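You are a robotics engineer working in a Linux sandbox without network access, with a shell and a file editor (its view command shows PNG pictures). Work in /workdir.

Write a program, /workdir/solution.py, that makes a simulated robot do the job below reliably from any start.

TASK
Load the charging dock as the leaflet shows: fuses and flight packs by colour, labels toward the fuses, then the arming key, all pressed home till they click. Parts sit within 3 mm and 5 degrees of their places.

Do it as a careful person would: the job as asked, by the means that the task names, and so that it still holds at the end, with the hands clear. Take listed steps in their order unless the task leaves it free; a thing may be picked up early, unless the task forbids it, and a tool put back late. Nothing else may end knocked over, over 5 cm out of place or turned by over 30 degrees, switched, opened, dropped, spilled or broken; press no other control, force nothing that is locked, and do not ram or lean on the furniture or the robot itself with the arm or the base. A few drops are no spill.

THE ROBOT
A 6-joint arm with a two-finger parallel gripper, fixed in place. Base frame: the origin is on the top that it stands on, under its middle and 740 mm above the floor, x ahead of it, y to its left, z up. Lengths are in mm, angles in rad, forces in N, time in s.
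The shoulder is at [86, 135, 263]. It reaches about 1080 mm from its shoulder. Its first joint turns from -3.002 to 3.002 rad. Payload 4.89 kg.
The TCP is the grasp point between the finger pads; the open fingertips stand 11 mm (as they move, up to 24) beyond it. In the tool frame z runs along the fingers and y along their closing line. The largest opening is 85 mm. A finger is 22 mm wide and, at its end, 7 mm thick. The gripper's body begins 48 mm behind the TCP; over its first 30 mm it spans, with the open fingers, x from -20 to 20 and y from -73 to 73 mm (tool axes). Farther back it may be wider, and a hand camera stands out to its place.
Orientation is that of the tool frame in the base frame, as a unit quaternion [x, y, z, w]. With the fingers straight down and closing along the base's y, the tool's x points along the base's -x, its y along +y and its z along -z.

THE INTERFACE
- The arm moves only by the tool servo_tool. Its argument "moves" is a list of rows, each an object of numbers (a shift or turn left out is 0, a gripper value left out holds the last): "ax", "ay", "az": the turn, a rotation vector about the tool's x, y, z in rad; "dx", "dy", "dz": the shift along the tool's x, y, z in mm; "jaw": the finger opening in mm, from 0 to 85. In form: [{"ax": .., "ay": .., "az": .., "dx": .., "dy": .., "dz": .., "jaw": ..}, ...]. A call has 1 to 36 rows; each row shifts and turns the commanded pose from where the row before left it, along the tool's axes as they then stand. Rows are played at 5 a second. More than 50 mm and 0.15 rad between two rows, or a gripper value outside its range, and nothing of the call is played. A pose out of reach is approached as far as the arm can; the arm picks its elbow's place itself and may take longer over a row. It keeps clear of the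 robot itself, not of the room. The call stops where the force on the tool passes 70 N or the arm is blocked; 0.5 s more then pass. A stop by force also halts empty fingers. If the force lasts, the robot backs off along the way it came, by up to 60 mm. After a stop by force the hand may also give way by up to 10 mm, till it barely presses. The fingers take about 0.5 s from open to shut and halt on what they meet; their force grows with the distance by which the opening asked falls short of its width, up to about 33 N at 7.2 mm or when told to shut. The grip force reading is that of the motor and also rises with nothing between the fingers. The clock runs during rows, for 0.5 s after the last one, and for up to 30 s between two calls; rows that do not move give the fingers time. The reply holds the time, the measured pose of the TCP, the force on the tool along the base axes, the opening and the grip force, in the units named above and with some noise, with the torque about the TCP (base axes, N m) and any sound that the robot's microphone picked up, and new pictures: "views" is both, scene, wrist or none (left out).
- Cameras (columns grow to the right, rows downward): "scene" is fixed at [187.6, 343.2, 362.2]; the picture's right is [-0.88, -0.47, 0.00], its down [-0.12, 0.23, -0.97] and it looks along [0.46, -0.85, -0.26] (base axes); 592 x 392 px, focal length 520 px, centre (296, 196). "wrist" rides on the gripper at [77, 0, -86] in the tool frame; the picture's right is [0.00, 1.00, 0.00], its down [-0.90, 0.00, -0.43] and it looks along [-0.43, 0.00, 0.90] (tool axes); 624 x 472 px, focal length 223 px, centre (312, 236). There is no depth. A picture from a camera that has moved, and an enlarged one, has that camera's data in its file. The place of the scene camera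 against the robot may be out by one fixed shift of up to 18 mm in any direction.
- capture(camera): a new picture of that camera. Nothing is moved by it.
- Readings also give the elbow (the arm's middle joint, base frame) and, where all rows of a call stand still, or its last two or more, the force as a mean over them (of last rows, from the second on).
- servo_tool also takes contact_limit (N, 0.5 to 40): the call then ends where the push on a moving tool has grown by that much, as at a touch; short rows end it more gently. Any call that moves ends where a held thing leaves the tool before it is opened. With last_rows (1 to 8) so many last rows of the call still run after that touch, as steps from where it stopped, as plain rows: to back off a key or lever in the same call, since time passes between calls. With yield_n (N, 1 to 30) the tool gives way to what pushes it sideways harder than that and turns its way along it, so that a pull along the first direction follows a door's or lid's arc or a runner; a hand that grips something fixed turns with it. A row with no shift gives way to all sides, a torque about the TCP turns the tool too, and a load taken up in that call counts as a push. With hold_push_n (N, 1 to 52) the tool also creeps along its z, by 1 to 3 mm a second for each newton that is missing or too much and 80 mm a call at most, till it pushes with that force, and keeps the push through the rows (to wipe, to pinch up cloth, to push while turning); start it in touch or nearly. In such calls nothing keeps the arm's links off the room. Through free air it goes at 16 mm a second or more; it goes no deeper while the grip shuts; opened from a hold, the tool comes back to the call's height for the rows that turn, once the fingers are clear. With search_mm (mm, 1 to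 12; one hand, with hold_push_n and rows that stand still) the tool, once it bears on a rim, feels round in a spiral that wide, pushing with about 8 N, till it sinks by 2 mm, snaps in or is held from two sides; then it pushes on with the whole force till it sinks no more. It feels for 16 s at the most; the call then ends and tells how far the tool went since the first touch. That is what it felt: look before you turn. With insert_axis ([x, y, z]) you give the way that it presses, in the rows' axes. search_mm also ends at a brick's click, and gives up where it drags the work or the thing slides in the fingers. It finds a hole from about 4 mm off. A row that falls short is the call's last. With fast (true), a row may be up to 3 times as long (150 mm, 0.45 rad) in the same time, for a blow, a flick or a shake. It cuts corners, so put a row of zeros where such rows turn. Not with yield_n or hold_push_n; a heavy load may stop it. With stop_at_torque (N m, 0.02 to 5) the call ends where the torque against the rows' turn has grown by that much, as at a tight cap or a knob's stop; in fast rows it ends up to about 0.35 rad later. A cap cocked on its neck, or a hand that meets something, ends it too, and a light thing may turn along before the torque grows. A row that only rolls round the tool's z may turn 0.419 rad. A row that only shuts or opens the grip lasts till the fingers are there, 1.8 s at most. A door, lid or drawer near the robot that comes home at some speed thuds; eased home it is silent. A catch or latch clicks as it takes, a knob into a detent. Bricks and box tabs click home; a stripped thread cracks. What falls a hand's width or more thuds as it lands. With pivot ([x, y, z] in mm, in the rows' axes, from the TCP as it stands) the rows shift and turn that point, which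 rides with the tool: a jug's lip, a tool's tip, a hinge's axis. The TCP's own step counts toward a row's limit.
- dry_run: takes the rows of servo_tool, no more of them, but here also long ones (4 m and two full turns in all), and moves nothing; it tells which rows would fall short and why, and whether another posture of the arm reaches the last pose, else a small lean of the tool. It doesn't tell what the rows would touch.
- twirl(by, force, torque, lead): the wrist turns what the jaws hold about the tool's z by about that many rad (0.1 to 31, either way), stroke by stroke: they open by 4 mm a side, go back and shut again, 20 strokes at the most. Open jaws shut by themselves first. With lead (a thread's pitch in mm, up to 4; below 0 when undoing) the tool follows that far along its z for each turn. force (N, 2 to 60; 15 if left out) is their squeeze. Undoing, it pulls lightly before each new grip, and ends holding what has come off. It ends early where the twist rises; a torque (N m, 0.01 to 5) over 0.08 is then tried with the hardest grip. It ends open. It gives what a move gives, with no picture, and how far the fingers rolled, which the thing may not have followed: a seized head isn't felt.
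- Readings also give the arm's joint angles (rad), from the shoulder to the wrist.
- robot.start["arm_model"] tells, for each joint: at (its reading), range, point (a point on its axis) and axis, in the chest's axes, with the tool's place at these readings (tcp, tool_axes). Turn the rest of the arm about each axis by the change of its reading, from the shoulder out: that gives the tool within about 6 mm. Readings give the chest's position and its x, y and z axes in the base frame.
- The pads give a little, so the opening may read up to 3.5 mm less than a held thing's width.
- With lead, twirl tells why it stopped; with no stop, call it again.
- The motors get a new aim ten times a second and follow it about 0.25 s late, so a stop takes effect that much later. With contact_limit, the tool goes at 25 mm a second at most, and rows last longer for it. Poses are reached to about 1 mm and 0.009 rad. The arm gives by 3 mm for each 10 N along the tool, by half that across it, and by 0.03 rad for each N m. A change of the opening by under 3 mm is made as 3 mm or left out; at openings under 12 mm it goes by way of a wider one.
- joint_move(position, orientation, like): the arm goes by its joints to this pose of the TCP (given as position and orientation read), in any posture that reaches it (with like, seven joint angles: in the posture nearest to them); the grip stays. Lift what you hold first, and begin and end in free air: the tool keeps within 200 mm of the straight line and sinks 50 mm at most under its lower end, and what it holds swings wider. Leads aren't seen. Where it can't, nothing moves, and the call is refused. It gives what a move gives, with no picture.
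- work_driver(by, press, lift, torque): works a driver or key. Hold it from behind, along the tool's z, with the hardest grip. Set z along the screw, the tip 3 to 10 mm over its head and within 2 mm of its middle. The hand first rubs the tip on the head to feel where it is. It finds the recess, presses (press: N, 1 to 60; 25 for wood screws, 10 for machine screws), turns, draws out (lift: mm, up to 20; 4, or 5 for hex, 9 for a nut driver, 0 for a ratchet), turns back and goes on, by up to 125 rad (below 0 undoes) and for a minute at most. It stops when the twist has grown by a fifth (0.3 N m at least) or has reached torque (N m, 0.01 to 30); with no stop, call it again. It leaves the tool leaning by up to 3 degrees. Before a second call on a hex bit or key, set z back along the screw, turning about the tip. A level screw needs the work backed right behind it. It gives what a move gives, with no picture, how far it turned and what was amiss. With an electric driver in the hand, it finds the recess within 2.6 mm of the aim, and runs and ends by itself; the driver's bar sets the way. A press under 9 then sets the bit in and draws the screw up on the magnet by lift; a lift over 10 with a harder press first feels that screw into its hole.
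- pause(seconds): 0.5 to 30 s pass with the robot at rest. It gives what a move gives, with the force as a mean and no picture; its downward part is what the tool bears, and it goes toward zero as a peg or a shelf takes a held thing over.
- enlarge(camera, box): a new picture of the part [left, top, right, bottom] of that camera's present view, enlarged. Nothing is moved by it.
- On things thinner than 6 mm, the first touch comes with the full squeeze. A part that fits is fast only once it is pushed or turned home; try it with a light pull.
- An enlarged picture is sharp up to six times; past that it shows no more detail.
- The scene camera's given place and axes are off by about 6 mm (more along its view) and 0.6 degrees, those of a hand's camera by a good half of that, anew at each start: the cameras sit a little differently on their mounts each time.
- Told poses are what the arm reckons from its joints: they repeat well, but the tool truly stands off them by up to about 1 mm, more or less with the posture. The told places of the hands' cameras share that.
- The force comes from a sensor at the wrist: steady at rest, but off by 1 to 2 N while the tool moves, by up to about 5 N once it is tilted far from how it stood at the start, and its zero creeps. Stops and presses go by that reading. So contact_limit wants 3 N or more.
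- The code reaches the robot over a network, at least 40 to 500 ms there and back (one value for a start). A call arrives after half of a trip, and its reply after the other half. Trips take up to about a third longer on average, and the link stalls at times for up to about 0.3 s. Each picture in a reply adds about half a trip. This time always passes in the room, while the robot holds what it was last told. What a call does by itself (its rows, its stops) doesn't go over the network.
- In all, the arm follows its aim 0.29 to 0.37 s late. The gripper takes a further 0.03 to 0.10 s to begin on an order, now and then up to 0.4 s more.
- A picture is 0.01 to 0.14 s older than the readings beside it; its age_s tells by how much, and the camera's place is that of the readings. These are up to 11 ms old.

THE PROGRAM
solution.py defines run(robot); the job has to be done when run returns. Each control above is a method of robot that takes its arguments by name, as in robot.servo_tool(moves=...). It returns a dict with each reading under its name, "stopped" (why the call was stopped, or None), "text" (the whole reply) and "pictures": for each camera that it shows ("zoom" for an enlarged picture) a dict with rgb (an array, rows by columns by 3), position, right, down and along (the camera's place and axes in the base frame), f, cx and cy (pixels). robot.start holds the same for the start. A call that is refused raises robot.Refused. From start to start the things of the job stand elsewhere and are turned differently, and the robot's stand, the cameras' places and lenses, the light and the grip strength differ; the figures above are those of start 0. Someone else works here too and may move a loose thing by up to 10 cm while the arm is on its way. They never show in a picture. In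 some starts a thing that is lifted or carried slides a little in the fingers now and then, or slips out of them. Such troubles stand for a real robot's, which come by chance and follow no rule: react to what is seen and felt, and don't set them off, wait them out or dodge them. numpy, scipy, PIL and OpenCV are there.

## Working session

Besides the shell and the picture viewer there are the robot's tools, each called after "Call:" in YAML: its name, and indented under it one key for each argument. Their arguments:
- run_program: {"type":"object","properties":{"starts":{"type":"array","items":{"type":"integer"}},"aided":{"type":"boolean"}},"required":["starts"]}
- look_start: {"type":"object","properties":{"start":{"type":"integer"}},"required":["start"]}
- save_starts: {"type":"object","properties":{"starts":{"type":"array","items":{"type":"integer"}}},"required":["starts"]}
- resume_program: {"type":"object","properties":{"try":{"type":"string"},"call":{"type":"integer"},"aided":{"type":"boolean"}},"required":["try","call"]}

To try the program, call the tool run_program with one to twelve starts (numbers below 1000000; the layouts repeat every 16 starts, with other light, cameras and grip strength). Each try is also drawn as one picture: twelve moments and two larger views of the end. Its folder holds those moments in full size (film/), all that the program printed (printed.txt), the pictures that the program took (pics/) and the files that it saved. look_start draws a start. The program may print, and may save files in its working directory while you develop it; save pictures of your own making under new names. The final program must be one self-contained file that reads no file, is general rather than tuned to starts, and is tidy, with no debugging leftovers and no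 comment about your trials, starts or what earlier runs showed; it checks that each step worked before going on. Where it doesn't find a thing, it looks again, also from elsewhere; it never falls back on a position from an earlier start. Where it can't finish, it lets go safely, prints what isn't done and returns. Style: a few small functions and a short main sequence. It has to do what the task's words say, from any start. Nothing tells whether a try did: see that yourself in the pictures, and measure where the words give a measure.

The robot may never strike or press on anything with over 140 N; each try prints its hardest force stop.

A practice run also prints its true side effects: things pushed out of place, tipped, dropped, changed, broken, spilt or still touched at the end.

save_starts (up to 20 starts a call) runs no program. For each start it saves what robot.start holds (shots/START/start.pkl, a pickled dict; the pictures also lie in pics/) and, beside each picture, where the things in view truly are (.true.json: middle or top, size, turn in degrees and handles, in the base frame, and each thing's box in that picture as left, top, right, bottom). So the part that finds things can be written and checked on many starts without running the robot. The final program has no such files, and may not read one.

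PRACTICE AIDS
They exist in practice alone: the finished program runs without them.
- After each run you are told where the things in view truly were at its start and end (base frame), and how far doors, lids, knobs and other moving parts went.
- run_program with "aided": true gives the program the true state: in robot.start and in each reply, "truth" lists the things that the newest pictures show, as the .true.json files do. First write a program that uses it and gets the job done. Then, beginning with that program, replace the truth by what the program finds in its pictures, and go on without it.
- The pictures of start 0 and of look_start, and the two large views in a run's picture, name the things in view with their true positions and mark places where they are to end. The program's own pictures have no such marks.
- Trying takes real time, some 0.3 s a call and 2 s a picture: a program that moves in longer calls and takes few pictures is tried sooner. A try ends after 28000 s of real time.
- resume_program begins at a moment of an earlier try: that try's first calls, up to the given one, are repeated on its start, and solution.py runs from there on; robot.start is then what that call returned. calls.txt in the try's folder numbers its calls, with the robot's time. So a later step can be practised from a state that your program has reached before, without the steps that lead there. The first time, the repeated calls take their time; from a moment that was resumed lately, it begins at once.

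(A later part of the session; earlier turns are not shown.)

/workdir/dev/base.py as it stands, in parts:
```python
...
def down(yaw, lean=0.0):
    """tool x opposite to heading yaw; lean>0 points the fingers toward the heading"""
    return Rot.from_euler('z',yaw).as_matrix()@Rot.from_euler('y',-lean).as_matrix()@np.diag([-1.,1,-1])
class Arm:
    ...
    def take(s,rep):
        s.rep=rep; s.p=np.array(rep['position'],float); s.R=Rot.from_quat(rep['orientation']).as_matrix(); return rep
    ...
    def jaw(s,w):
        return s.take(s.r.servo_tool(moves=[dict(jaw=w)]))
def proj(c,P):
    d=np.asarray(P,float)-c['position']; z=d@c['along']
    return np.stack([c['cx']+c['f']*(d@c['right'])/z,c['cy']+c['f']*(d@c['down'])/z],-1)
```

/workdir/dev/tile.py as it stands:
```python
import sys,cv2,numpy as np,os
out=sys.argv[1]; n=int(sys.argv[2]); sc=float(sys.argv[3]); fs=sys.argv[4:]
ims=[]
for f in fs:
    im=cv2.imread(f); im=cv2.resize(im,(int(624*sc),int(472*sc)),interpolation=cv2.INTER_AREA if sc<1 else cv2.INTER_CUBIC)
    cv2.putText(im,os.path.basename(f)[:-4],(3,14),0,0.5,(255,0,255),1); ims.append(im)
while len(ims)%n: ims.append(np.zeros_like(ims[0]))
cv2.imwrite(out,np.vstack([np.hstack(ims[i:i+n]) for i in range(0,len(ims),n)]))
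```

Call:
run_program:
  starts: [2]

```text
start 2: the program ran to its end; ended at 84 s after 67 calls; force stops 0; side effects: none; picture: runs/006_start2/film.png
truly, at the start (base frame, mm): charging dock middle [682.0, -218.0, 22.0], turned -172.0 degrees; blue fuse middle [595.0, -106.0, 3.0], turned -98.0 degrees; blue flight pack middle [936.0, -230.0, 29.0], turned -168.0 degrees; red fuse middle [624.0, -8.0, 11.0], turned -81.0 degrees; red flight pack middle [734.0, -103.0, 29.0], turned 41.0 degrees; yellow fuse middle [542.0, 56.0, 10.0], turned 167.0 degrees; yellow flight pack middle [893.0, 7.0, 29.0], turned 157.0 degrees; red fuse middle [543.0, -99.0, 3.0], turned 154.0 degrees; red flight pack middle [812.0, 30.0, 29.0], turned -136.0 degrees; blue fuse middle [672.0, 81.0, 3.0], turned -16.0 degrees; blue flight pack middle [704.0, 35.0, 29.0], turned 6.0 degrees; yellow fuse middle [691.0, -105.0, 3.0], turned 98.0 degrees; yellow flight pack middle [739.0, -18.0, 29.0], turned 126.0 degrees; arming key middle [518.0, -158.0, 21.0], turned -18.0 degrees; folded teal t-shirt middle [383.0, -85.0, 31.0], turned -179.0 degrees; folded teal t-shirt middle [376.0, -89.0, 10.0], turned 179.0 degrees
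truly, at the end (base frame, mm): charging dock middle [682.0, -218.0, 22.0], turned -172.0 degrees; blue fuse middle [595.0, -106.0, 3.0], turned -98.0 degrees; blue flight pack middle [936.0, -230.0, 29.0], turned -168.0 degrees; red fuse middle [624.0, -8.0, 11.0], turned -81.0 degrees; red flight pack middle [734.0, -103.0, 29.0], turned 41.0 degrees; yellow fuse middle [542.0, 56.0, 10.0], turned 167.0 degrees; yellow flight pack middle [893.0, 7.0, 29.0], turned 157.0 degrees; red fuse middle [543.0, -99.0, 3.0], turned 154.0 degrees; red flight pack middle [812.0, 30.0, 29.0], turned -136.0 degrees; blue fuse middle [672.0, 81.0, 3.0], turned -16.0 degrees; blue flight pack middle [704.0, 35.0, 29.0], turned 6.0 degrees; yellow fuse middle [691.0, -105.0, 3.0], turned 98.0 degrees; yellow flight pack middle [739.0, -18.0, 29.0], turned 126.0 degrees; arming key middle [518.0, -158.0, 21.0], turned -18.0 degrees; dock leaflet middle [712.0, -428.0, 133.0], turned -175.0 degrees; folded teal t-shirt middle [383.0, -85.0, 31.0], turned -179.0 degrees
1.916, 2.309, 1.571, -0.41] 10.6
dy.3 [-0.5  1.   0. ] [0. 0. 0.] [-0.412, 0.393, 0.0, 1.916, 2.309, 1.571, -0.412] 11.5
dy-.3 [-0.5  1.   0. ] [0. 0. 0.] [-0.412, 0.393, 0.0, 1.916, 2.309, 1.571, -0.412] 12.4
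dy-.3 [-0.5  1.  -0.1] [0. 0. 0.] [-0.412, 0.393, 0.0, 1.916, 2.309, 1.571, -0.412] 13.4
dy-.3 [-0.2  0.2  0. ] [0. 0. 0.] [-0.414, 0.394, 0.0, 1.915, 2.309, 1.571, -0.412] 14.3
dy-.3 [-0.2  0.3  0. ] [0. 0. 0.] [-0.414, 0.394, 0.0, 1.915, 2.309, 1.571, -0.412] 15.2
dz.5 [-0.2  0.3  0. ] [0. 0. 0.] [-0.414, 0.394, 0.0, 1.915, 2.309, 1.571, -0.412] 16.5
dz.5 [ 0.   0.1 -1.1] [0. 0. 0.] [-0.414, 0.396, 0.0, 1.916, 2.311, 1.571, -0.412] 17.8
dz.5 [ 0.   0.1 -1.1] [0. 0. 0.] [-0.414, 0.396, 0.0, 1.916, 2.311, 1.571, -0.412] 19.1
dz-.5 [ 0.   0.1 -1.1] [0. 0. 0.] [-0.414, 0.396, 0.0, 1.916, 2.311, 1.571, -0.412] 20.4
dz-.5 [ 0.1  0.1 -0.1] [0. 0. 0.] [-0.414, 0.394, 0.0, 1.915, 2.309, 1.571, -0.412] 21.7
dz-.5 [ 0.   0.1 -0.1] [0. 0. 0.] [-0.414, 0.394, 0.0, 1.915, 2.309, 1.571, -0.412] 23.0
dz20 [ -0.2   0.  -20.1] [0. 2. 0.] [-0.414, 0.429, 0.0, 1.93, 2.358, 1.571, -0.412] 24.0
pause [ -0.1  -0.1 -19.8] [0. 0. 0.] [-0.414, 0.428, 0.0, 1.93, 2.358, 1.571, -0.412] 25.6
dz-20 [0.  0.3 0.8] [-0. -2.  0.] [-0.414, 0.393, 0.0, 1.916, 2.309, 1.571, -0.412] 26.5
pause [0.  0.3 0.5] [0. 0. 0.] [-0.414, 0.393, 0.0, 1.915, 2.307, 1.571, -0.412] 28.2
dz20 [ -0.3   0.3 -19.4] [0. 2. 0.] [-0.414, 0.428, 0.0, 1.93, 2.356, 1.571, -0.412] 29.1
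pause [ -0.3   0.2 -19.4] [0. 0. 0.] [-0.414, 0.428, 0.0, 1.93, 2.358, 1.571, -0.412] 30.8
dz-20 [-0.6  0.4  0.3] [0. 0. 0.] [-0.414, 0.393, 0.0, 1.916, 2.311, 1.571, -0.412] 31.7
pause [-0.3  0.4  0.7] [0. 0. 0.] [-0.414, 0.393, 0.0, 1.915, 2.307, 1.571, -0.412] 33.3
dx20 [-20.3   0.1   0.1] [0. 0. 0.] [-0.429, 0.356, 0.0, 1.972, 2.328, 1.571, -0.428] 34.6
dx-20 [-0.5  0.3  0.4] [0. 0. 0.] [-0.414, 0.393, 0.0, 1.916, 2.309, 1.571, -0.412] 35.9
dx20 [-20.1  -0.2   0.2] [0. 0. 0.] [-0.429, 0.356, 0.0, 1.972, 2.328, 1.571, -0.428] 37.2
dx-20 [-0.1  0.7  0.4] [0. 0. 0.] [-0.414, 0.393, 0.0, 1.915, 2.309, 1.571, -0.412] 38.6
go err [ 0.  -0.6  0.2] [ 0.004 -0.001  0.007]
go err [-0.5 -0.1 -0.1] [-0.001 -0.001 -0.   ]
go err [ 0.5 -0.4  0. ] [ 0.002 -0.002 -0.002]
go err [ 0.3 -0.   0.4] [ 0.003  0.003 -0.   ]
go err [-0.5 -0.1  0. ] [0.004 0.002 0.003]
go err [0.  1.5 0.6] [-0.006 -0.004 -0.006]
go err [ 0.6 -1.2  0.1] [ 0.    -0.006  0.002]
go err [ 0.   0.2 -0.1] [ 0.004 -0.006  0.   ]
go err [-0.8  0.4  0.1] [ 0.004 -0.002 -0.004]
```

```bash
cd /workdir; head -12 runs/006_start2/printed.txt; P=runs/006_start2/pics; python3 dev/tile.py v/a.png 3 0.9 $P/*_zoom.png
```

```text
go err [ 0.3  0.2 -0.3] [ 0.     0.    -0.002]
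zero [0. 0. 0.] [0. 0. 0.] [-0.414, 0.394, 0.0, 1.915, 2.309, 1.571, -0.412] 3.6
zero [0. 0. 0.] [0. 0. 0.] [-0.414, 0.394, 0.0, 1.915, 2.309, 1.571, -0.412] 4.5
zero [0. 0. 0.] [0. 0. 0.] [-0.414, 0.394, 0.0, 1.915, 2.309, 1.571, -0.412] 5.4
pause [-0.1  0.  -0.1] [0. 0. 0.] [-0.414, 0.394, 0.0, 1.915, 2.309, 1.571, -0.412] 7.1
dy.3 [ 0.  -0.1 -0.1] [0. 0. 0.] [-0.414, 0.394, 0.0, 1.915, 2.309, 1.571, -0.412] 8.8
dy.3 [0. 0. 0.] [0. 0. 0.] [-0.414, 0.394, 0.0, 1.915, 2.309, 1.571, -0.412] 9.7
dy.3 [-0.4  1.1  0. ] [0. 0. 0.] [-0.412, 0.393, 0.0, 1.916, 2.309, 1.571, -0.41] 10.6
dy.3 [-0.5  1.   0. ] [0. 0. 0.] [-0.412, 0.393, 0.0, 1.916, 2.309, 1.571, -0.412] 11.5
dy-.3 [-0.5  1.   0. ] [0. 0. 0.] [-0.412, 0.393, 0.0, 1.916, 2.309, 1.571, -0.412] 12.4
dy-.3 [-0.5  1.  -0.1] [0. 0. 0.] [-0.412, 0.393, 0.0, 1.916, 2.309, 1.571, -0.412] 13.4
dy-.3 [-0.2  0.2  0. ] [0. 0. 0.] [-0.414, 0.394, 0.0, 1.915, 2.309, 1.571, -0.412] 14.3
```

View /workdir/v/a.png

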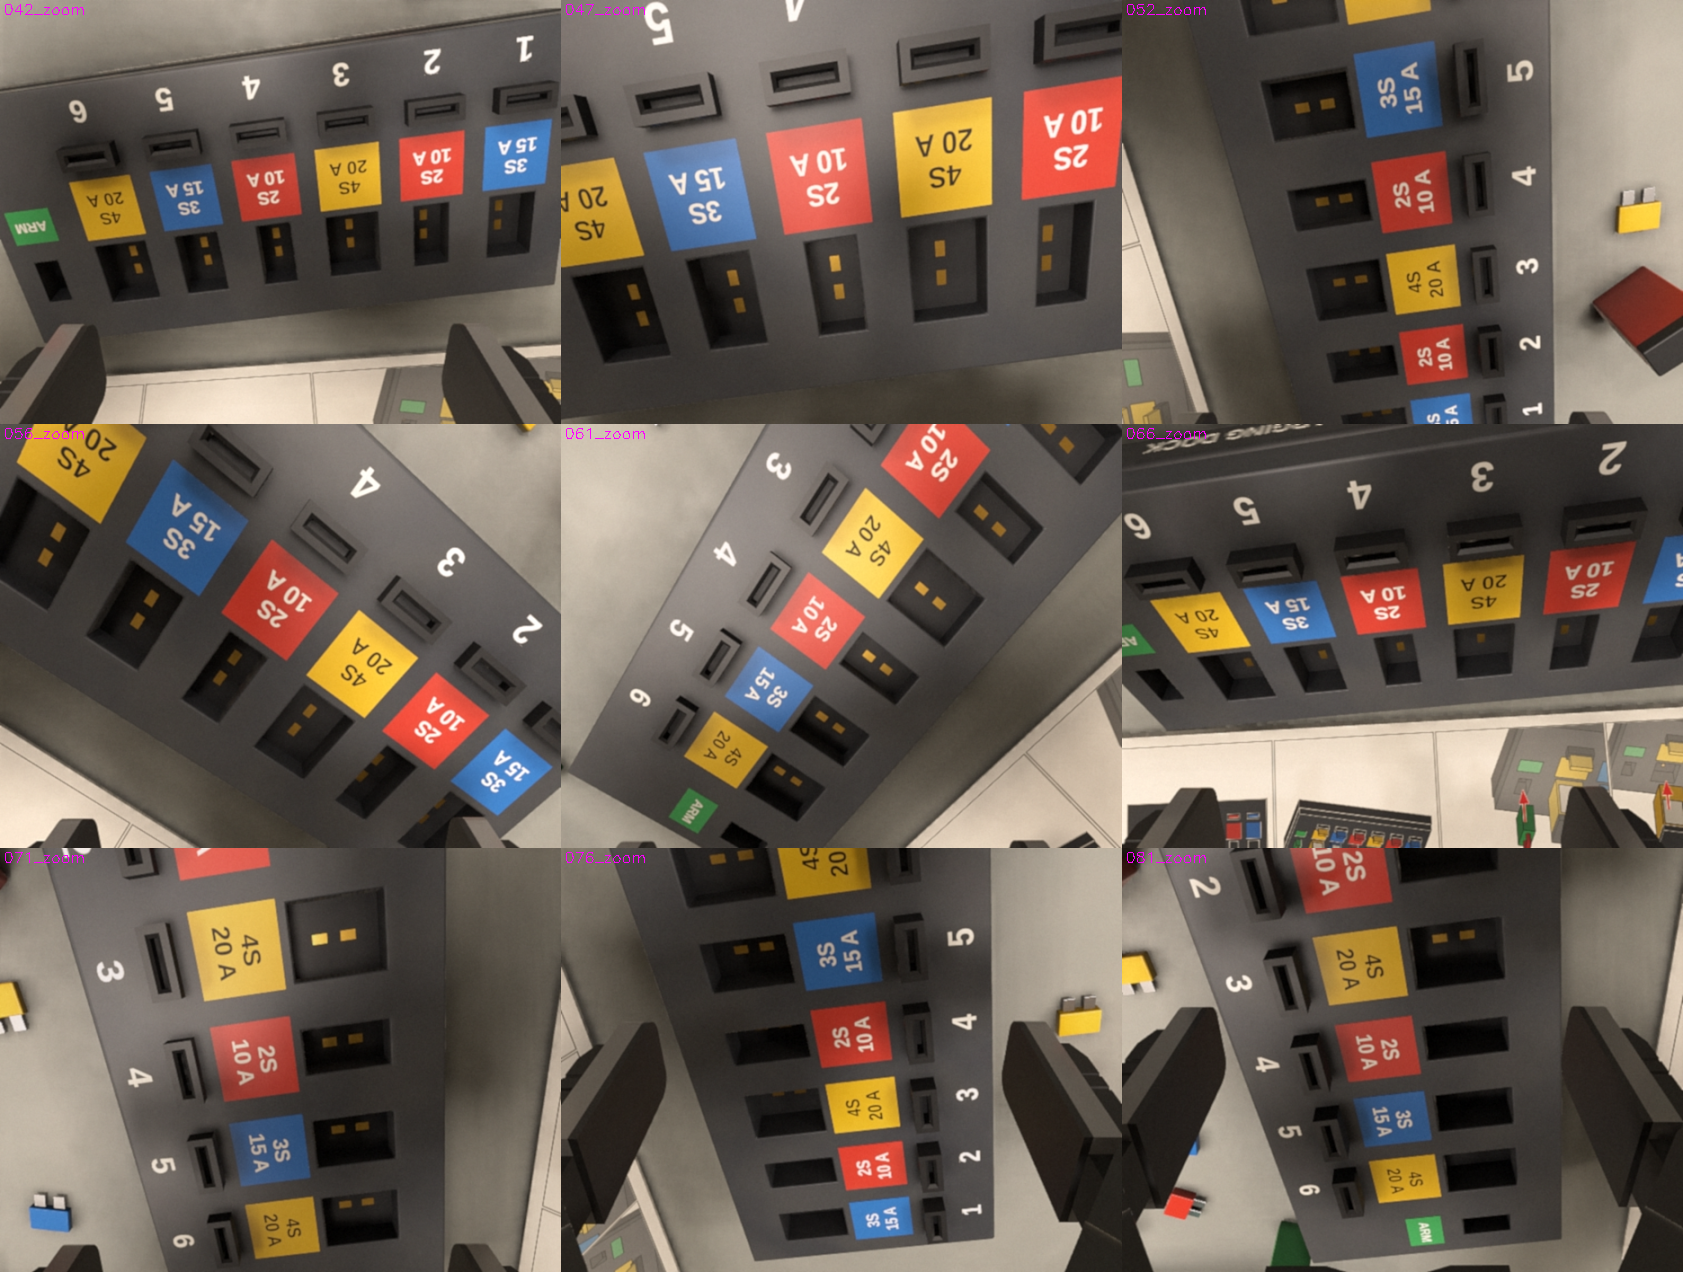

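```bash
cd /workdir; cat > dev/d1.py <<'EOF'
import sys; sys.path.insert(0,'dev')
from base import *
from scipy.optimize import least_squares
from scipy.ndimage import map_coordinates
out=pickle.load(open('runs/006_start2/dock.pkl','rb'))
def Rz(a): return Rot.from_euler('z',a).as_matrix()
def ortho(c,o,yaw,z,xr,yr,s):
    X,Y=np.meshgrid(np.arange(xr[0],xr[1],1/s),np.arange(yr[1],yr[0],-1/s))
    P=np.stack([X,Y,0*X+z],-1)@Rz(yaw).T+o
    u=proj(c,P).astype(np.float32)
    return cv2.remap(c['rgb'][:,:,::-1],u[...,0]-.5,u[...,1]-.5,cv2.INTER_CUBIC)
if __name__=='__main__':
  ims=[]
  for i in (1,3,11):
    im=ortho(out[i][2],np.array([682,-218,0]),np.radians(-172),38,(-140,140),(-70,70),4)
    for x in range(-140,140,10): cv2.line(im,((x+140)*4,0),((x+140)*4,10),(0,0,255))
    for y in range(-70,70,10): cv2.line(im,(0,(70-y)*4),(10,(70-y)*4),(0,0,255))
    ims.append(im)
  cv2.imwrite('v/a.png',np.vstack(ims))
EOF
python3 dev/d1.py
```

```text
(no output)
```

View /workdir/v/a.png

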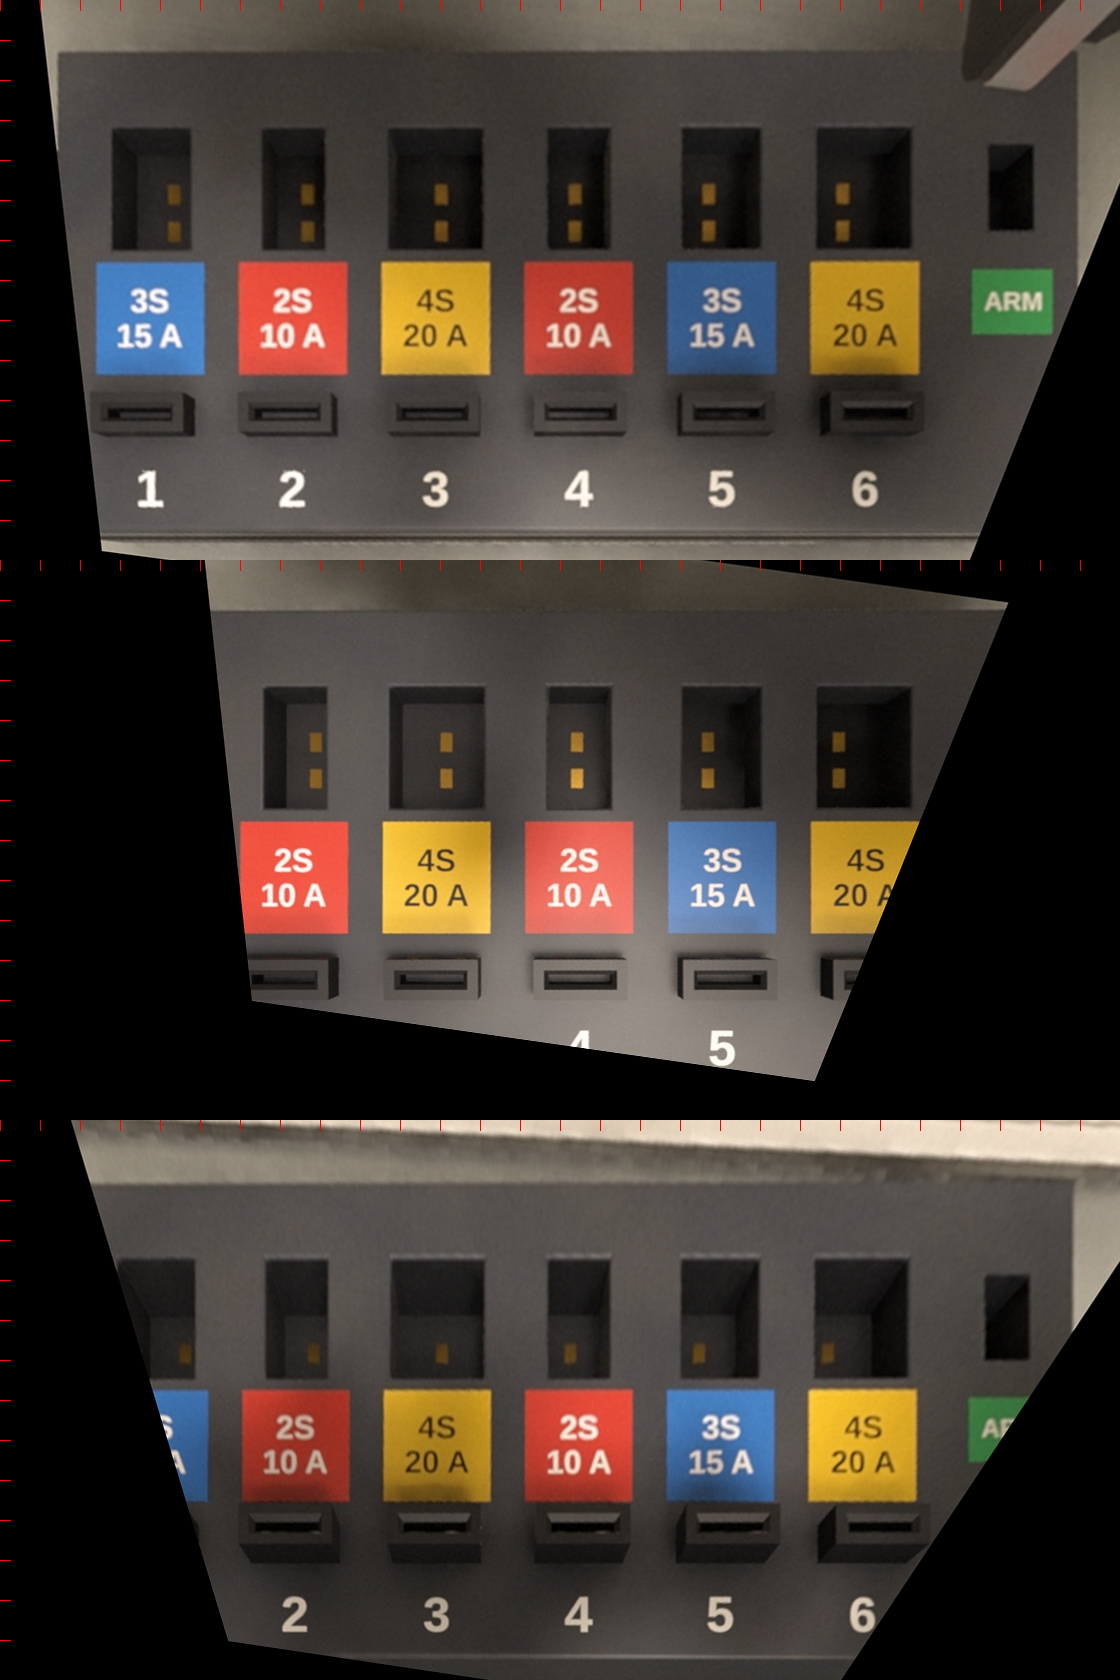

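```bash
cd /workdir; cat > dev/d2.py <<'EOF'
import sys; sys.path.insert(0,'dev')
from d1 import *
def fix(c,k):
    A=np.stack([c['right'],c['down'],c['along']],1)
    U,_,Vt=np.linalg.svd(A); A=U@Vt
    B=A@Rot.from_rotvec(k[3:6]).as_matrix()
    return dict(c,position=c['position']+A@k[:3],right=B[:,0],down=B[:,1],along=B[:,2])
def model(g):
    pitch,hw,hh,xa,ya,wa,ha=g
    P=[];N=[];I=[]
    for i in range(7):
        cx,cy,w,h=(-103+i*pitch,-10,hw,hh) if i<6 else (xa,ya,wa,ha)
        for t in np.linspace(-.75,.75,5):
            for s in (-1,1):
                P+=[[cx+s*w,cy+t*h,0],[cx+t*w,cy+s*h,0]]; N+=[[s,0,0],[0,s,0]]; I+=[i,i]
    return np.array(P,float),np.array(N,float),np.array(I)
x=np.r_[682,-218,38,np.radians(-172), np.zeros(6), 36,13.5,14,113,-5.5,10,8]
def world(x):
    P,N,I=model(x[10:]); R=Rz(x[3]); return P@R.T+x[:3],N@R.T,I
for it,rng in enumerate((4,2,1.5,1.5)):
    obs=[]
    P,N,I=world(x)
    for vi,(p,R,c0) in enumerate(out):
        c=fix(c0,x[4:10]); im=c['rgb'].astype(float); ch=im.max(2)-im.min(2)
        t=np.linspace(-rng,rng,41)
        u=proj(c,P[:,None]+N[:,None]*t[None,:,None])
        pr=map_coordinates(ch,[u[...,1]-.5,u[...,0]-.5],order=1,cval=np.nan)
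        ins=pr[:,:4].mean(1); o=pr[:,-4:].mean(1)
        ok=(ins>50)&(o<0.25*ins)
        fr=np.clip((pr-o[:,None])/(ins-o+1e-9)[:,None],-.2,1.2)
        d=(fr[:,1:]+fr[:,:-1]).sum(1)/2*(t[1]-t[0])-rng
        ok&=np.isfinite(d)
        obs.append((np.nonzero(ok)[0],proj(c,P[ok]+N[ok]*d[ok,None])))
    def res(x,per=False):
        P,N,I=world(x); r=[]
        for (p,R,c0),(idx,u) in zip(out,obs):
            c=fix(c0,x[4:10])
            d=((u[:,0]-c['cx'])/c['f'])[:,None]*c['right']+((u[:,1]-c['cy'])/c['f'])[:,None]*c['down']+c['along']
            Q=c['position']+d*((x[2]-c['position'][2])/d[:,2])[:,None]
            r.append(((Q-P[idx])*N[idx]).sum(1)*(1 if c['f']>300 else .4))
        return r if per else np.concatenate(r)
    s=least_squares(res,x,loss='soft_l1',f_scale=.2,x_scale=np.r_[1,1,1,.01,1,1,1,.005,.005,.005,np.ones(7)]); x=s.x
    print(np.round(x[:3],2),np.degrees(x[3]).round(2),x[4:7].round(2),np.degrees(x[7:10]).round(3),x[10:].round(2),np.std(res(x)))
P,N,I=world(x)
for r,(idx,u),o in zip(res(x,True),obs,out):
    sh=np.linalg.lstsq(N[idx][:,:2],r,rcond=None)[0]
    print(len(r),round(o[2]['f']),r.std().round(3),sh.round(2),(r-N[idx][:,:2]@sh).std().round(3))
pickle.dump(x,open('v/x.pkl','wb'))
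ims=[]
for i,z in ((3,0),(3,6),(13,6),(11,6)):
    im=ortho(fix(out[i][2],x[4:10]),np.r_[x[:2],0],x[3],x[2]+z,(-50,25),(-45,45),10)
    im=(255*(im/255.)**.6).astype(np.uint8)
    for X in range(-50,25,5): cv2.line(im,((X+50)*10,0),((X+50)*10,900),(0,0,255) if X%10==0 else (0,200,0))
    for y in range(-45,45,5): cv2.line(im,(0,(45-y)*10),(750,(45-y)*10),(0,0,255) if y%10==0 else (0,200,0))
    ims.append(im if z==0 else im[600:])
cv2.imwrite('v/a.png',np.hstack([ims[0],np.vstack(ims[1:])]))
EOF
python3 dev/d2.py
```

```text
[ 684.59 -220.67   36.32] -172.11 [2.17 1.56 0.93] [0.004 0.015 0.144] [ 36.    13.68  14.09 113.99  -6.05  10.07   8.12] 0.1799151936834935
[ 684.75 -220.66   36.07] -172.08 [2.15 1.48 1.04] [-0.008  0.048  0.131] [ 36.03  13.66  14.13 114.19  -6.02  10.08   8.06] 0.10417521127555839
[ 684.75 -220.65   36.03] -172.08 [2.17 1.47 1.06] [-0.008  0.044  0.126] [ 36.03  13.65  14.13 114.19  -6.    10.07   8.06] 0.09719885127134
[ 684.75 -220.65   36.02] -172.08 [2.17 1.46 1.07] [-0.009  0.044  0.125] [ 36.03  13.65  14.13 114.2   -5.99  10.07   8.06] 0.09703955546877248
80 223 0.022 [ 0.01 -0.01] 0.015
140 535 0.211 [ 0.2  -0.18] 0.086
140 223 0.039 [ 0.02 -0.01] 0.036
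89 535 0.102 [0.07 0.07] 0.076
93 223 0.025 [-0.01  0.  ] 0.024
94 535 0.099 [-0.04  0.03] 0.092
136 223 0.025 [-0.    0.01] 0.024
111 535 0.097 [0.   0.07] 0.083
89 223 0.021 [-0.01  0.01] 0.017
115 535 0.118 [-0.09  0.04] 0.094
74 223 0.025 [-0.02  0.01] 0.012
117 535 0.144 [-0.17  0.  ] 0.08
89 223 0.028 [ 0.02 -0.  ] 0.025
83 535 0.092 [ 0.03 -0.01] 0.09
91 223 0.017 [-0.01 -0.01] 0.014
108 535 0.096 [-0.02 -0.06] 0.085
92 223 0.047 [ 0.01 -0.  ] 0.046
108 535 0.104 [0.04 0.03] 0.097
```

View /workdir/v/a.png

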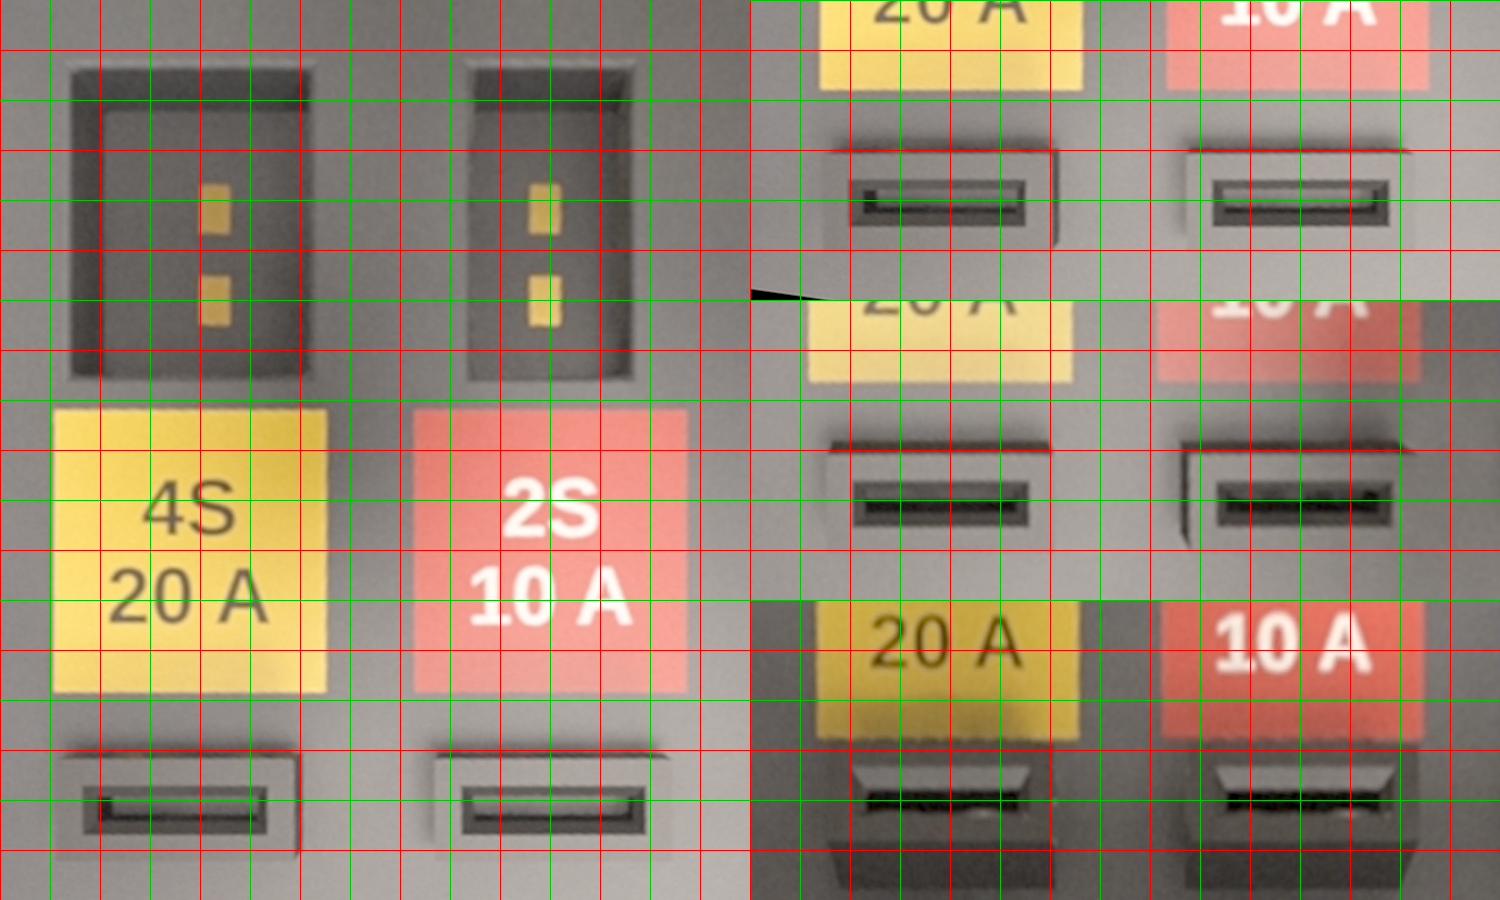

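```bash
cd /workdir; cat > dev/e1.py <<'EOF'
def camR(c):
    A=np.stack([c['right'],c['down'],c['along']],1); U,_,Vt=np.linalg.svd(A); return U@Vt
class A2(Arm):
    def __init__(s,r):
        super().__init__(r); s.pc=s.p.copy(); s.Rc=s.R.copy()
    def mv(s,legs,tag='',**k):
        rows=[]
        for p,R,step in legs:
            R=s.Rc if R is None else R; p=np.array(p,float)
            rows+=s.rows(p,R,step,0.13,s.pc,s.Rc); s.pc,s.Rc=p,R
        while rows:
            s.take(s.r.servo_tool(moves=rows[:36],**k)); rows=rows[36:]
            if s.rep['stopped']: break
        s.show(tag)
    def show(s,tag):
        print(tag,'p',s.p,'err',np.round(s.p-s.pc,1),np.round(Rot.from_matrix(s.R@s.Rc.T).as_rotvec()*1000),'F',s.rep['contact_force'],'w',s.rep['width'],s.rep['stopped'] or '',s.rep['clock'])
def run(robot):
    a=A2(robot); Z=np.array([0,0,1.])
    rng=np.random.default_rng(0)
    for i in range(6):
        P=np.array([640,-60,160])+rng.uniform(-40,40,3); R=down(rng.uniform(-1.5,1.5),rng.uniform(-.6,.6))
        a.mv([(P+5*Z,R,40)],'fast'); a.mv([(P,R,1)],'  slow'); a.mv([(P-5*Z,R,1)],'  slow')
    P=np.array([500,-60,60.]); 
    a.mv([(P+60*Z,down(-np.pi/2),40)])
    P=np.array([640,-100,60.])
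    a.mv([(P+60*Z,down(0),40)])
    P=np.array([680,-268+100,90.])
    # table touches
    P=np.array([590,60,0.]); P=np.array([600,-72,0.])
    P=np.array([642,-108,0.])
    for w in (0,19,27,40):
        a.mv([(P+60*Z,down(np.pi/2),40)]); a.jaw(w); a.mv([(P+30*Z,None,10)])
        a.mv([(P+15*Z,None,0.6)],'touch %d'%w,contact_limit=3); print(a.rep['text'] if w==0 else '')
        a.take(robot.pause(seconds=1)); a.show('  pause')
        a.pc=a.p.copy()
        a.mv([(a.pc+1*Z,None,1)],'  up1'); a.mv([(a.pc+1*Z,None,1)],'  up1');a.mv([(a.pc+5*Z,None,1)],'  up5')
        robot.enlarge(camera='wrist',box=[234,220,390,338])
EOF
cat dev/base.py dev/e1.py > solution.py
```

```text
(no output)
```

Call:
run_program:
  starts: [2]

```text
start 2: the program ran to its end; ended at 96 s after 56 calls; force stops 0; side effects: none; picture: runs/007_start2/film.png
truly, at the start (base frame, mm): charging dock middle [682.0, -218.0, 22.0], turned -172.0 degrees; blue fuse middle [595.0, -106.0, 3.0], turned -98.0 degrees; blue flight pack middle [936.0, -230.0, 29.0], turned -168.0 degrees; red fuse middle [624.0, -8.0, 11.0], turned -81.0 degrees; red flight pack middle [734.0, -103.0, 29.0], turned 41.0 degrees; yellow fuse middle [542.0, 56.0, 10.0], turned 167.0 degrees; yellow flight pack middle [893.0, 7.0, 29.0], turned 157.0 degrees; red fuse middle [543.0, -99.0, 3.0], turned 154.0 degrees; red flight pack middle [812.0, 30.0, 29.0], turned -136.0 degrees; blue fuse middle [672.0, 81.0, 3.0], turned -16.0 degrees; blue flight pack middle [704.0, 35.0, 29.0], turned 6.0 degrees; yellow fuse middle [691.0, -105.0, 3.0], turned 98.0 degrees; yellow flight pack middle [739.0, -18.0, 29.0], turned 126.0 degrees; arming key middle [518.0, -158.0, 21.0], turned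 -18.0 degrees; folded teal t-shirt middle [383.0, -85.0, 31.0], turned -179.0 degrees; folded teal t-shirt middle [376.0, -89.0, 10.0], turned 179.0 degrees
truly, at the end (base frame, mm): charging dock middle [682.0, -218.0, 22.0], turned -172.0 degrees; blue fuse middle [595.0, -106.0, 3.0], turned -98.0 degrees; blue flight pack middle [936.0, -230.0, 29.0], turned -168.0 degrees; red fuse middle [624.0, -8.0, 11.0], turned -81.0 degrees; red flight pack middle [734.0, -103.0, 29.0], turned 41.0 degrees; yellow fuse middle [542.0, 56.0, 10.0], turned 167.0 degrees; yellow flight pack middle [893.0, 7.0, 29.0], turned 157.0 degrees; red fuse middle [543.0, -99.0, 3.0], turned 154.0 degrees; red flight pack middle [812.0, 30.0, 29.0], turned -136.0 degrees; blue fuse middle [672.0, 81.0, 3.0], turned -16.0 degrees; blue flight pack middle [704.0, 35.0, 29.0], turned 6.0 degrees; yellow fuse middle [691.0, -105.0, 3.0], turned 98.0 degrees; yellow flight pack middle [739.0, -18.0, 29.0], turned 126.0 degrees; arming key middle [518.0, -158.0, 21.0], turned -18.0 degrees; folded teal t-shirt middle [383.0, -85.0, 31.0], turned -179.0 degrees; folded teal t-shirt middle [376.0, -89.0, 10.0], turned 179.0 degrees
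] err [0.  0.  0.2] [-1. -4.  0.] F [0.0, 0.4, 0.1] w 0.0  58.4
 p [ 642.3 -107.8   60.1] err [0.3 0.2 0.1] [-3. -6.  0.] F [-0.4, 0.0, -0.2] w 0.0  59.6
 p [ 642.2 -108.    29.7] err [ 0.2  0.  -0.3] [ 4. -1.  0.] F [0.1, -0.1, 0.2] w 18.8  62.2
touch 19 p [ 642.  -107.9   24.4] err [0.  0.1 9.4] [ 4. -1.  0.] F [-0.8, 0.0, 1.2] w 18.8 stopped in row 12: the force on the tool changed by as much as was asked; the commanded pose now lies on the row's line, as far along as the tool got 65.2

  pause p [ 642.  -107.9   24.4] err [0.  0.1 9.4] [ 4. -1.  0.] F [-0.6, 0.5, 1.0] w 18.8  66.8
  up1 p [ 641.8 -108.1   25.4] err [-0.2 -0.2  0. ] [ 4. -1.  0.] F [-0.2, 0.6, 0.3] w 18.8  67.7
  up1 p [ 642.1 -108.    26.2] err [ 0.1 -0.1 -0.2] [ 4. -1.  0.] F [-0.4, 0.8, -0.2] w 18.8  68.6
  up5 p [ 642.  -107.9   31.4] err [0. 0. 0.] [ 4. -1.  0.] F [-0.5, 0.5, -0.2] w 18.8  70.3
 p [ 642.2 -108.2   59.9] err [ 0.2 -0.2 -0.1] [ 3. -0.  0.] F [-0.4, 0.4, -0.3] w 18.8  71.4
 p [ 641.7 -108.5   30.3] err [-0.3 -0.5  0.3] [0. 3. 0.] F [0.0, 0.0, 0.3] w 26.9  73.8
touch 27 p [ 642.1 -108.2   23.8] err [ 0.1 -0.2  8.8] [0. 3. 0.] F [-0.6, 0.6, 1.1] w 26.9 stopped in row 14: the force on the tool changed by as much as was asked; the commanded pose now lies on the row's line, as far along as the tool got 77.2

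  pause p [ 642.1 -108.2   23.8] err [ 0.1 -0.2  8.8] [0. 3. 0.] F [-0.3, 0.5, 0.9] w 26.9  78.8
  up1 p [ 642.4 -108.1   25.1] err [0.3 0.1 0.3] [0. 3. 0.] F [0.0, 0.3, 0.5] w 26.9  79.8
  up1 p [ 642.2 -108.1   25.9] err [0.1 0.1 0.1] [0. 3. 0.] F [-0.5, 0.6, -0.3] w 26.9  80.7
  up5 p [ 641.9 -108.2   31. ] err [-0.2  0.   0.2] [0. 3. 0.] F [-0.8, 0.9, -0.1] w 26.9  82.4
 p [ 642.2 -108.1   59.8] err [ 0.2 -0.1 -0.2] [0. 0. 0.] F [0.1, 0.7, -0.5] w 26.9  83.5
 p [ 642.1 -108.3   30.2] err [ 0.1 -0.3  0.2] [0. 3. 0.] F [-0.7, 0.5, 0.2] w 40.0  86.0
touch 40 p [ 642.1 -108.2   22.7] err [ 0.1 -0.2  7.7] [0. 3. 0.] F [-0.7, 0.6, 0.8] w 40.0 stopped in row 17: the force on the tool changed by as much as was asked; the commanded pose now lies on the row's line, as far along as the tool got 90.1

  pause p [ 642.1 -108.2   22.7] err [ 0.1 -0.2  7.7] [0. 3. 0.] F [-0.7, 0.8, 0.3] w 40.0  91.7
  up1 p [ 642.1 -108.2   23.6] err [ 0.   0.  -0.1] [0. 3. 0.] F [-0.1, 0.4, 0.2] w 40.0  92.6
  up1 p [ 642.2 -108.3   24.6] err [ 0.1 -0.1 -0.1] [0. 3. 0.] F [-0.5, 0.3, 0.2] w 40.0  93.5
  up5 p [ 641.9 -108.2   29.9] err [-0.2  0.   0.2] [0. 3. 0.] F [-0.8, 0.3, 0.2] w 40.0  95.3
```

```bash
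cd /workdir; cat runs/007*/printed.txt | head -42
```

```text
fast p [650.9 -78.3 127.8] err [-0.1  0.1 -0.5] [-2.  2.  2.] F [-0.5, 0.7, -0.5] w 85.1  3.2
  slow p [651.3 -78.1 122.7] err [ 0.3  0.3 -0.6] [-2.  2.  3.] F [-0.5, 0.8, 1.0] w 85.1  4.9
  slow p [651.2 -78.  118.5] err [0.2 0.4 0.2] [-2.  2.  3.] F [-0.2, 0.9, 0.3] w 85.1  6.6
fast p [673.  -50.5 183.5] err [-0.   1.   0.1] [ 0.  1. -0.] F [-1.1, 0.3, -0.6] w 85.1  9.9
  slow p [673.1 -50.6 178. ] err [ 0.1  0.9 -0.4] [ 1.  1. -2.] F [-0.8, 0.1, -0.2] w 85.1  11.7
  slow p [673.3 -50.5 173.1] err [ 0.3  1.  -0.3] [ 1.  1. -2.] F [-0.9, 0.7, -0.8] w 85.1  13.4
fast p [665.4 -99.1 193.5] err [ 0.1  0.7 -0.1] [ 5. -2. -5.] F [-0.7, 0.6, -0.6] w 85.1  16.5
  slow p [665.5 -98.9 188.2] err [ 0.2  0.9 -0.4] [ 5. -2. -3.] F [-0.5, 0.3, 0.4] w 85.1  18.2
  slow p [665.7 -99.  183.1] err [ 0.4  0.8 -0.5] [ 5. -2. -3.] F [-0.9, 0.4, 0.4] w 85.1  19.9
fast p [614.2 -30.  167.8] err [ 0.1  0.9 -0.5] [-1. -5.  2.] F [-0.1, -0.6, 0.6] w 85.1  22.1
  slow p [614.1 -30.2 162.6] err [ 0.   0.7 -0.7] [-0. -3.  1.] F [-0.7, 0.9, 0.6] w 85.1  23.8
  slow p [614.5 -30.  157.3] err [ 0.4  0.9 -1. ] [-0. -3.  1.] F [-0.6, 0.4, 0.6] w 85.1  25.5
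fast p [602.2 -89.3 178.5] err [-0.1  0.8 -0.1] [ 2. -3.  3.] F [-0.4, 0.8, 0.2] w 85.1  28.0
  slow p [602.3 -89.7 172.6] err [ 0.   0.4 -1. ] [-0. -1.  1.] F [-0.9, 0.1, 1.1] w 85.1  29.7
  slow p [602.1 -89.5 168.3] err [-0.2  0.6 -0.3] [-0. -1.  1.] F [0.1, 0.6, 0.0] w 85.1  31.4
fast p [631.  -19.  203.4] err [ 0.3  1.2 -0.1] [-0.  4. -3.] F [-0.9, 0.5, -0.3] w 85.1  32.8
  slow p [631.2 -19.3 197.6] err [ 0.5  0.9 -0.9] [ 0.  2. -3.] F [-0.7, 0.7, 0.6] w 85.1  34.5
  slow p [631.3 -19.2 192.1] err [ 0.6  1.  -1.4] [ 0.  2. -3.] F [-0.4, 0.3, 0.8] w 85.1  36.2
 p [500.9 -58.3 119.4] err [ 0.9  1.7 -0.6] [-1. -4. -1.] F [-0.6, 0.5, 0.4] w 85.1  40.4
 p [640.1 -99.1 119.1] err [ 0.1  0.9 -0.9] [ 0.  6. -2.] F [-0.5, 0.2, 0.2] w 85.1  43.7
 p [ 642.2 -106.5   59.6] err [ 0.2  1.5 -0.4] [-1. -4.  0.] F [-0.6, 0.2, 0.3] w 85.1  47.1
 p [ 642.3 -106.5   29.5] err [ 0.3  1.5 -0.5] [-1. -4.  0.] F [-0.5, 0.8, 0.6] w 0.0  50.2
touch 0 p [ 642.2 -106.7   24.1] err [0.2 1.3 9.1] [-1. -4.  0.] F [-0.4, -0.1, 1.0] w 0.0 stopped in row 11: the force on the tool changed by as much as was asked; the commanded pose now lies on the row's line, as far along as the tool got 53.1
clock: 53.1
position: [642.2, -106.7, 24.1]
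orientation: [0.707, -0.707, 0.002, -0.001]
contact_force: [-0.4, -0.1, 1.0]
torque: [0.0, -0.04, -0.01]
width: 0.0
grip_force: 21.8
joint angles: [-0.41, 0.67, 0.0, 1.902, 2.578, 1.571, -1.979]
elbow: [305.1, -99.1, 596.0]
joints allow a turn about the tool's z of: [4.887, -1.047]
chest position: [-0.0, -0.1, 263.0]
chest axes: [[1.0, 0.0, 0.0], [0.0, 1.0, 0.0], [0.0, 0.0, 1.0]]
stopped in row 11: the force on the tool changed by as much as was asked; the commanded pose now lies on the row's line, as far along as the tool got
  pause p [ 642.2 -106.7   24.1] err [0.2 1.3 9.1] [-1. -4.  0.] F [-0.5, 0.0, 0.9] w 0.0  54.7
  up1 p [ 642.3 -106.8   24.9] err [ 0.1 -0.1 -0.2] [-1. -4.  0.] F [-0.5, -0.1, 0.2] w 0.0  55.8
  up1 p [ 641.9 -106.7   26.2] err [-0.3  0.   0.1] [-1. -4.  0.] F [-0.5, 0.5, 0.2] w 0.0  56.7
  up5 p [ 642.2 -106.7   31.3] err [0.  0.  0.2] [-1. -4.  0.] F [0.0, 0.4, 0.1] w 0.0  58.4
 p [ 642.3 -107.8   60.1] err [0.3 0.2 0.1] [-3. -6.  0.] F [-0.4, 0.0, -0.2] w 0.0  59.6
 p [ 642.2 -108.    29.7] err [ 0.2  0.  -0.3] [ 4. -1.  0.] F [0.1, -0.1, 0.2] w 18.8  62.2
```

```bash
cd /workdir; cat > dev/a2.py <<'EOF'
Z=np.array([0,0,1.])
def Rz(a): return Rot.from_euler('z',a).as_matrix()
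class A2(Arm):
    def __init__(s,r):
        super().__init__(r); s.pc=s.p.copy(); s.Rc=s.R.copy(); s.log=[]
    def mv(s,legs,tag='',**k):
        rows=[]
        for p,R,step in legs:
            R=s.Rc if R is None else R; p=np.array(p,float)
            rows+=s.rows(p,R,step,0.14,s.pc,s.Rc); s.pc,s.Rc=p,R
        while rows:
            s.take(s.r.servo_tool(moves=rows[:36],**k)); rows=rows[36:]
            if s.rep['stopped']: break
        s.show(tag)
        if s.rep['stopped'] or (np.linalg.norm(s.p-s.pc)>.5 and np.linalg.norm(s.rep['contact_force'])<5): s.pc=s.p.copy()
    def show(s,tag):
        ex={k:v for k,v in s.rep.items() if k not in s.r.start and k not in('truth',)}
        print(tag,'p',s.p,'err',np.round(s.p-s.pc,1),np.round(Rot.from_matrix(s.R@s.Rc.T).as_rotvec()*1000),'F',s.rep['contact_force'],'w',s.rep['width'],s.rep['grip_force'],(s.rep['stopped'] or '')[:60],s.rep['clock'],ex)
    def zoom(s,P,cam='wrist',w=104):
        if cam=='wrist':
            A=np.array([[0,-.9029,-.4299],[1,0,0],[0,-.4299,.9029]]); B=s.R@A
            c=dict(position=s.p+s.R@[77,0,-86],right=B[:,0],down=B[:,1],along=B[:,2],f=223,cx=312,cy=236); h=w*472/624
        else: c=s.r.start['pictures']['scene']; h=w*392/592
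        u=proj(c,P); r=s.r.enlarge(camera=cam,box=[u[0]-w/2,u[1]-h/2,u[0]+w/2,u[1]+h/2]); s.log.append((s.p,s.R,s.rep['width'],r['pictures']['zoom'],r.get('truth')))
        return r
EOF
cat > dev/e1.py <<'EOF'
def run(robot):
    a=A2(robot)
    yaw=np.radians(-172.08); D=lambda x,y,z: np.array([684.75,-220.65,0])+Rz(yaw)@[x,y,z]
    # vertical pick
    h=np.radians(-8); hd=Rz(h)[:,0]
    B=np.array([595,-106,0.])-3.3*hd
    a.mv([(B+120*Z,down(h),45)]); a.jaw(28); a.mv([(B+50*Z,None,30)]); a.zoom(B)
    a.mv([(B+25.2*Z,None,10)],'down'); a.jaw(0); a.show('grip'); a.zoom(B)
    h2=yaw+np.pi/2; hd2=Rz(h2)[:,0]
    S=D(112,-48,36)
    a.mv([(B+90*Z,None,30),(S+50*Z,down(h2),45)],'carry'); a.zoom(S+25*Z)
    a.mv([(S+25.6*Z,None,8)],'lay'); a.jaw(28); a.mv([(S+60*Z,None,20)]); a.zoom(S)
    th=np.radians(55); R=down(h2,th)
    A=S-0.6*hd2+0.6*Z
    tcp=A-R@[-11,0,24.3] if (R@[-1,0,0])[2]<0 else None
    if tcp is None:
        R=R@Rz(np.pi); tcp=A-R@[-11,0,24.3]
    print('R',R.round(2))
    a.mv([(S+110*Z,down(h2-np.pi*.5),45),(S+110*Z,down(h2+np.pi*.999),45)][:0]+[(S+110*Z,down(h2+np.pi*.5),45),(S+110*Z,down(h2+np.pi),45),(tcp+40*Z,R,45)],'tilt'); print(a.rep['joint angles'])
    a.mv([(tcp+8*Z,None,15)]); a.zoom(S)
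    a.mv([(tcp-3*Z,None,1)],'touch',contact_limit=3); print('want',tcp)
    a.mv([(a.pc+.9*Z,None,1)]); a.zoom(S); a.jaw(0); a.show('grip'); a.zoom(S); a.zoom(S,'scene',100)
    # fuse frame in tool
    F=np.stack([np.cross(hd2,-Z)*-1,Z,-hd2],1)
    F=np.stack([np.cross(Z,-hd2),Z,-hd2],1)   # z up = toward the head
    Rt=a.R.T@F; pt=a.R.T@(S+2.5*Z+6.15*hd2-a.p)   # body bottom centre
    a.mv([(a.pc+50*Z,None,20)]); a.zoom(a.p+a.R@pt)
    G=np.stack([np.cross(hd2,Z),hd2,Z],1)
    R2=G@Rt.T
    if R2[:,2]@hd2<0: R2=Rz(np.pi)@R2
    T=D(-103,-35,44); p2=T-R2@pt
    a.mv([(S+110*Z,down(h2+np.pi),45),(p2+70*Z,down(h2+np.pi/2),45),(p2+50*Z,down(h2),45),(p2+25*Z,R2,45)],'over')
    a.mv([(p2+10*Z,None,5)],'hover'); a.zoom(T+8*Z); a.zoom(T,'scene',100)
    print('seat',p2)
    a.mv([(p2-3*Z,None,1)],'ins',contact_limit=4); print(a.rep['text']); a.zoom(T+8*Z)
    for i in range(8):
        a.pc=a.pc; rows=a.rows(a.pc-Z*1.0,a.Rc,1,1,a.pc,a.Rc); a.pc=a.pc-Z; a.take(robot.servo_tool(moves=rows)); a.show('push')
        if a.rep['contact_force'][2]>25: break
    a.zoom(T+8*Z)
    a.pc=a.p.copy(); a.jaw(28); a.mv([(p2+50*Z,None,20)]); r=a.zoom(T+8*Z); print([t for t in r['truth'] if 'blue fuse' in t['name']])
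    pickle.dump(a.log,open('log.pkl','wb'))
EOF
cat dev/base.py dev/a2.py dev/e1.py > solution.py
```

```text
(no output)
```

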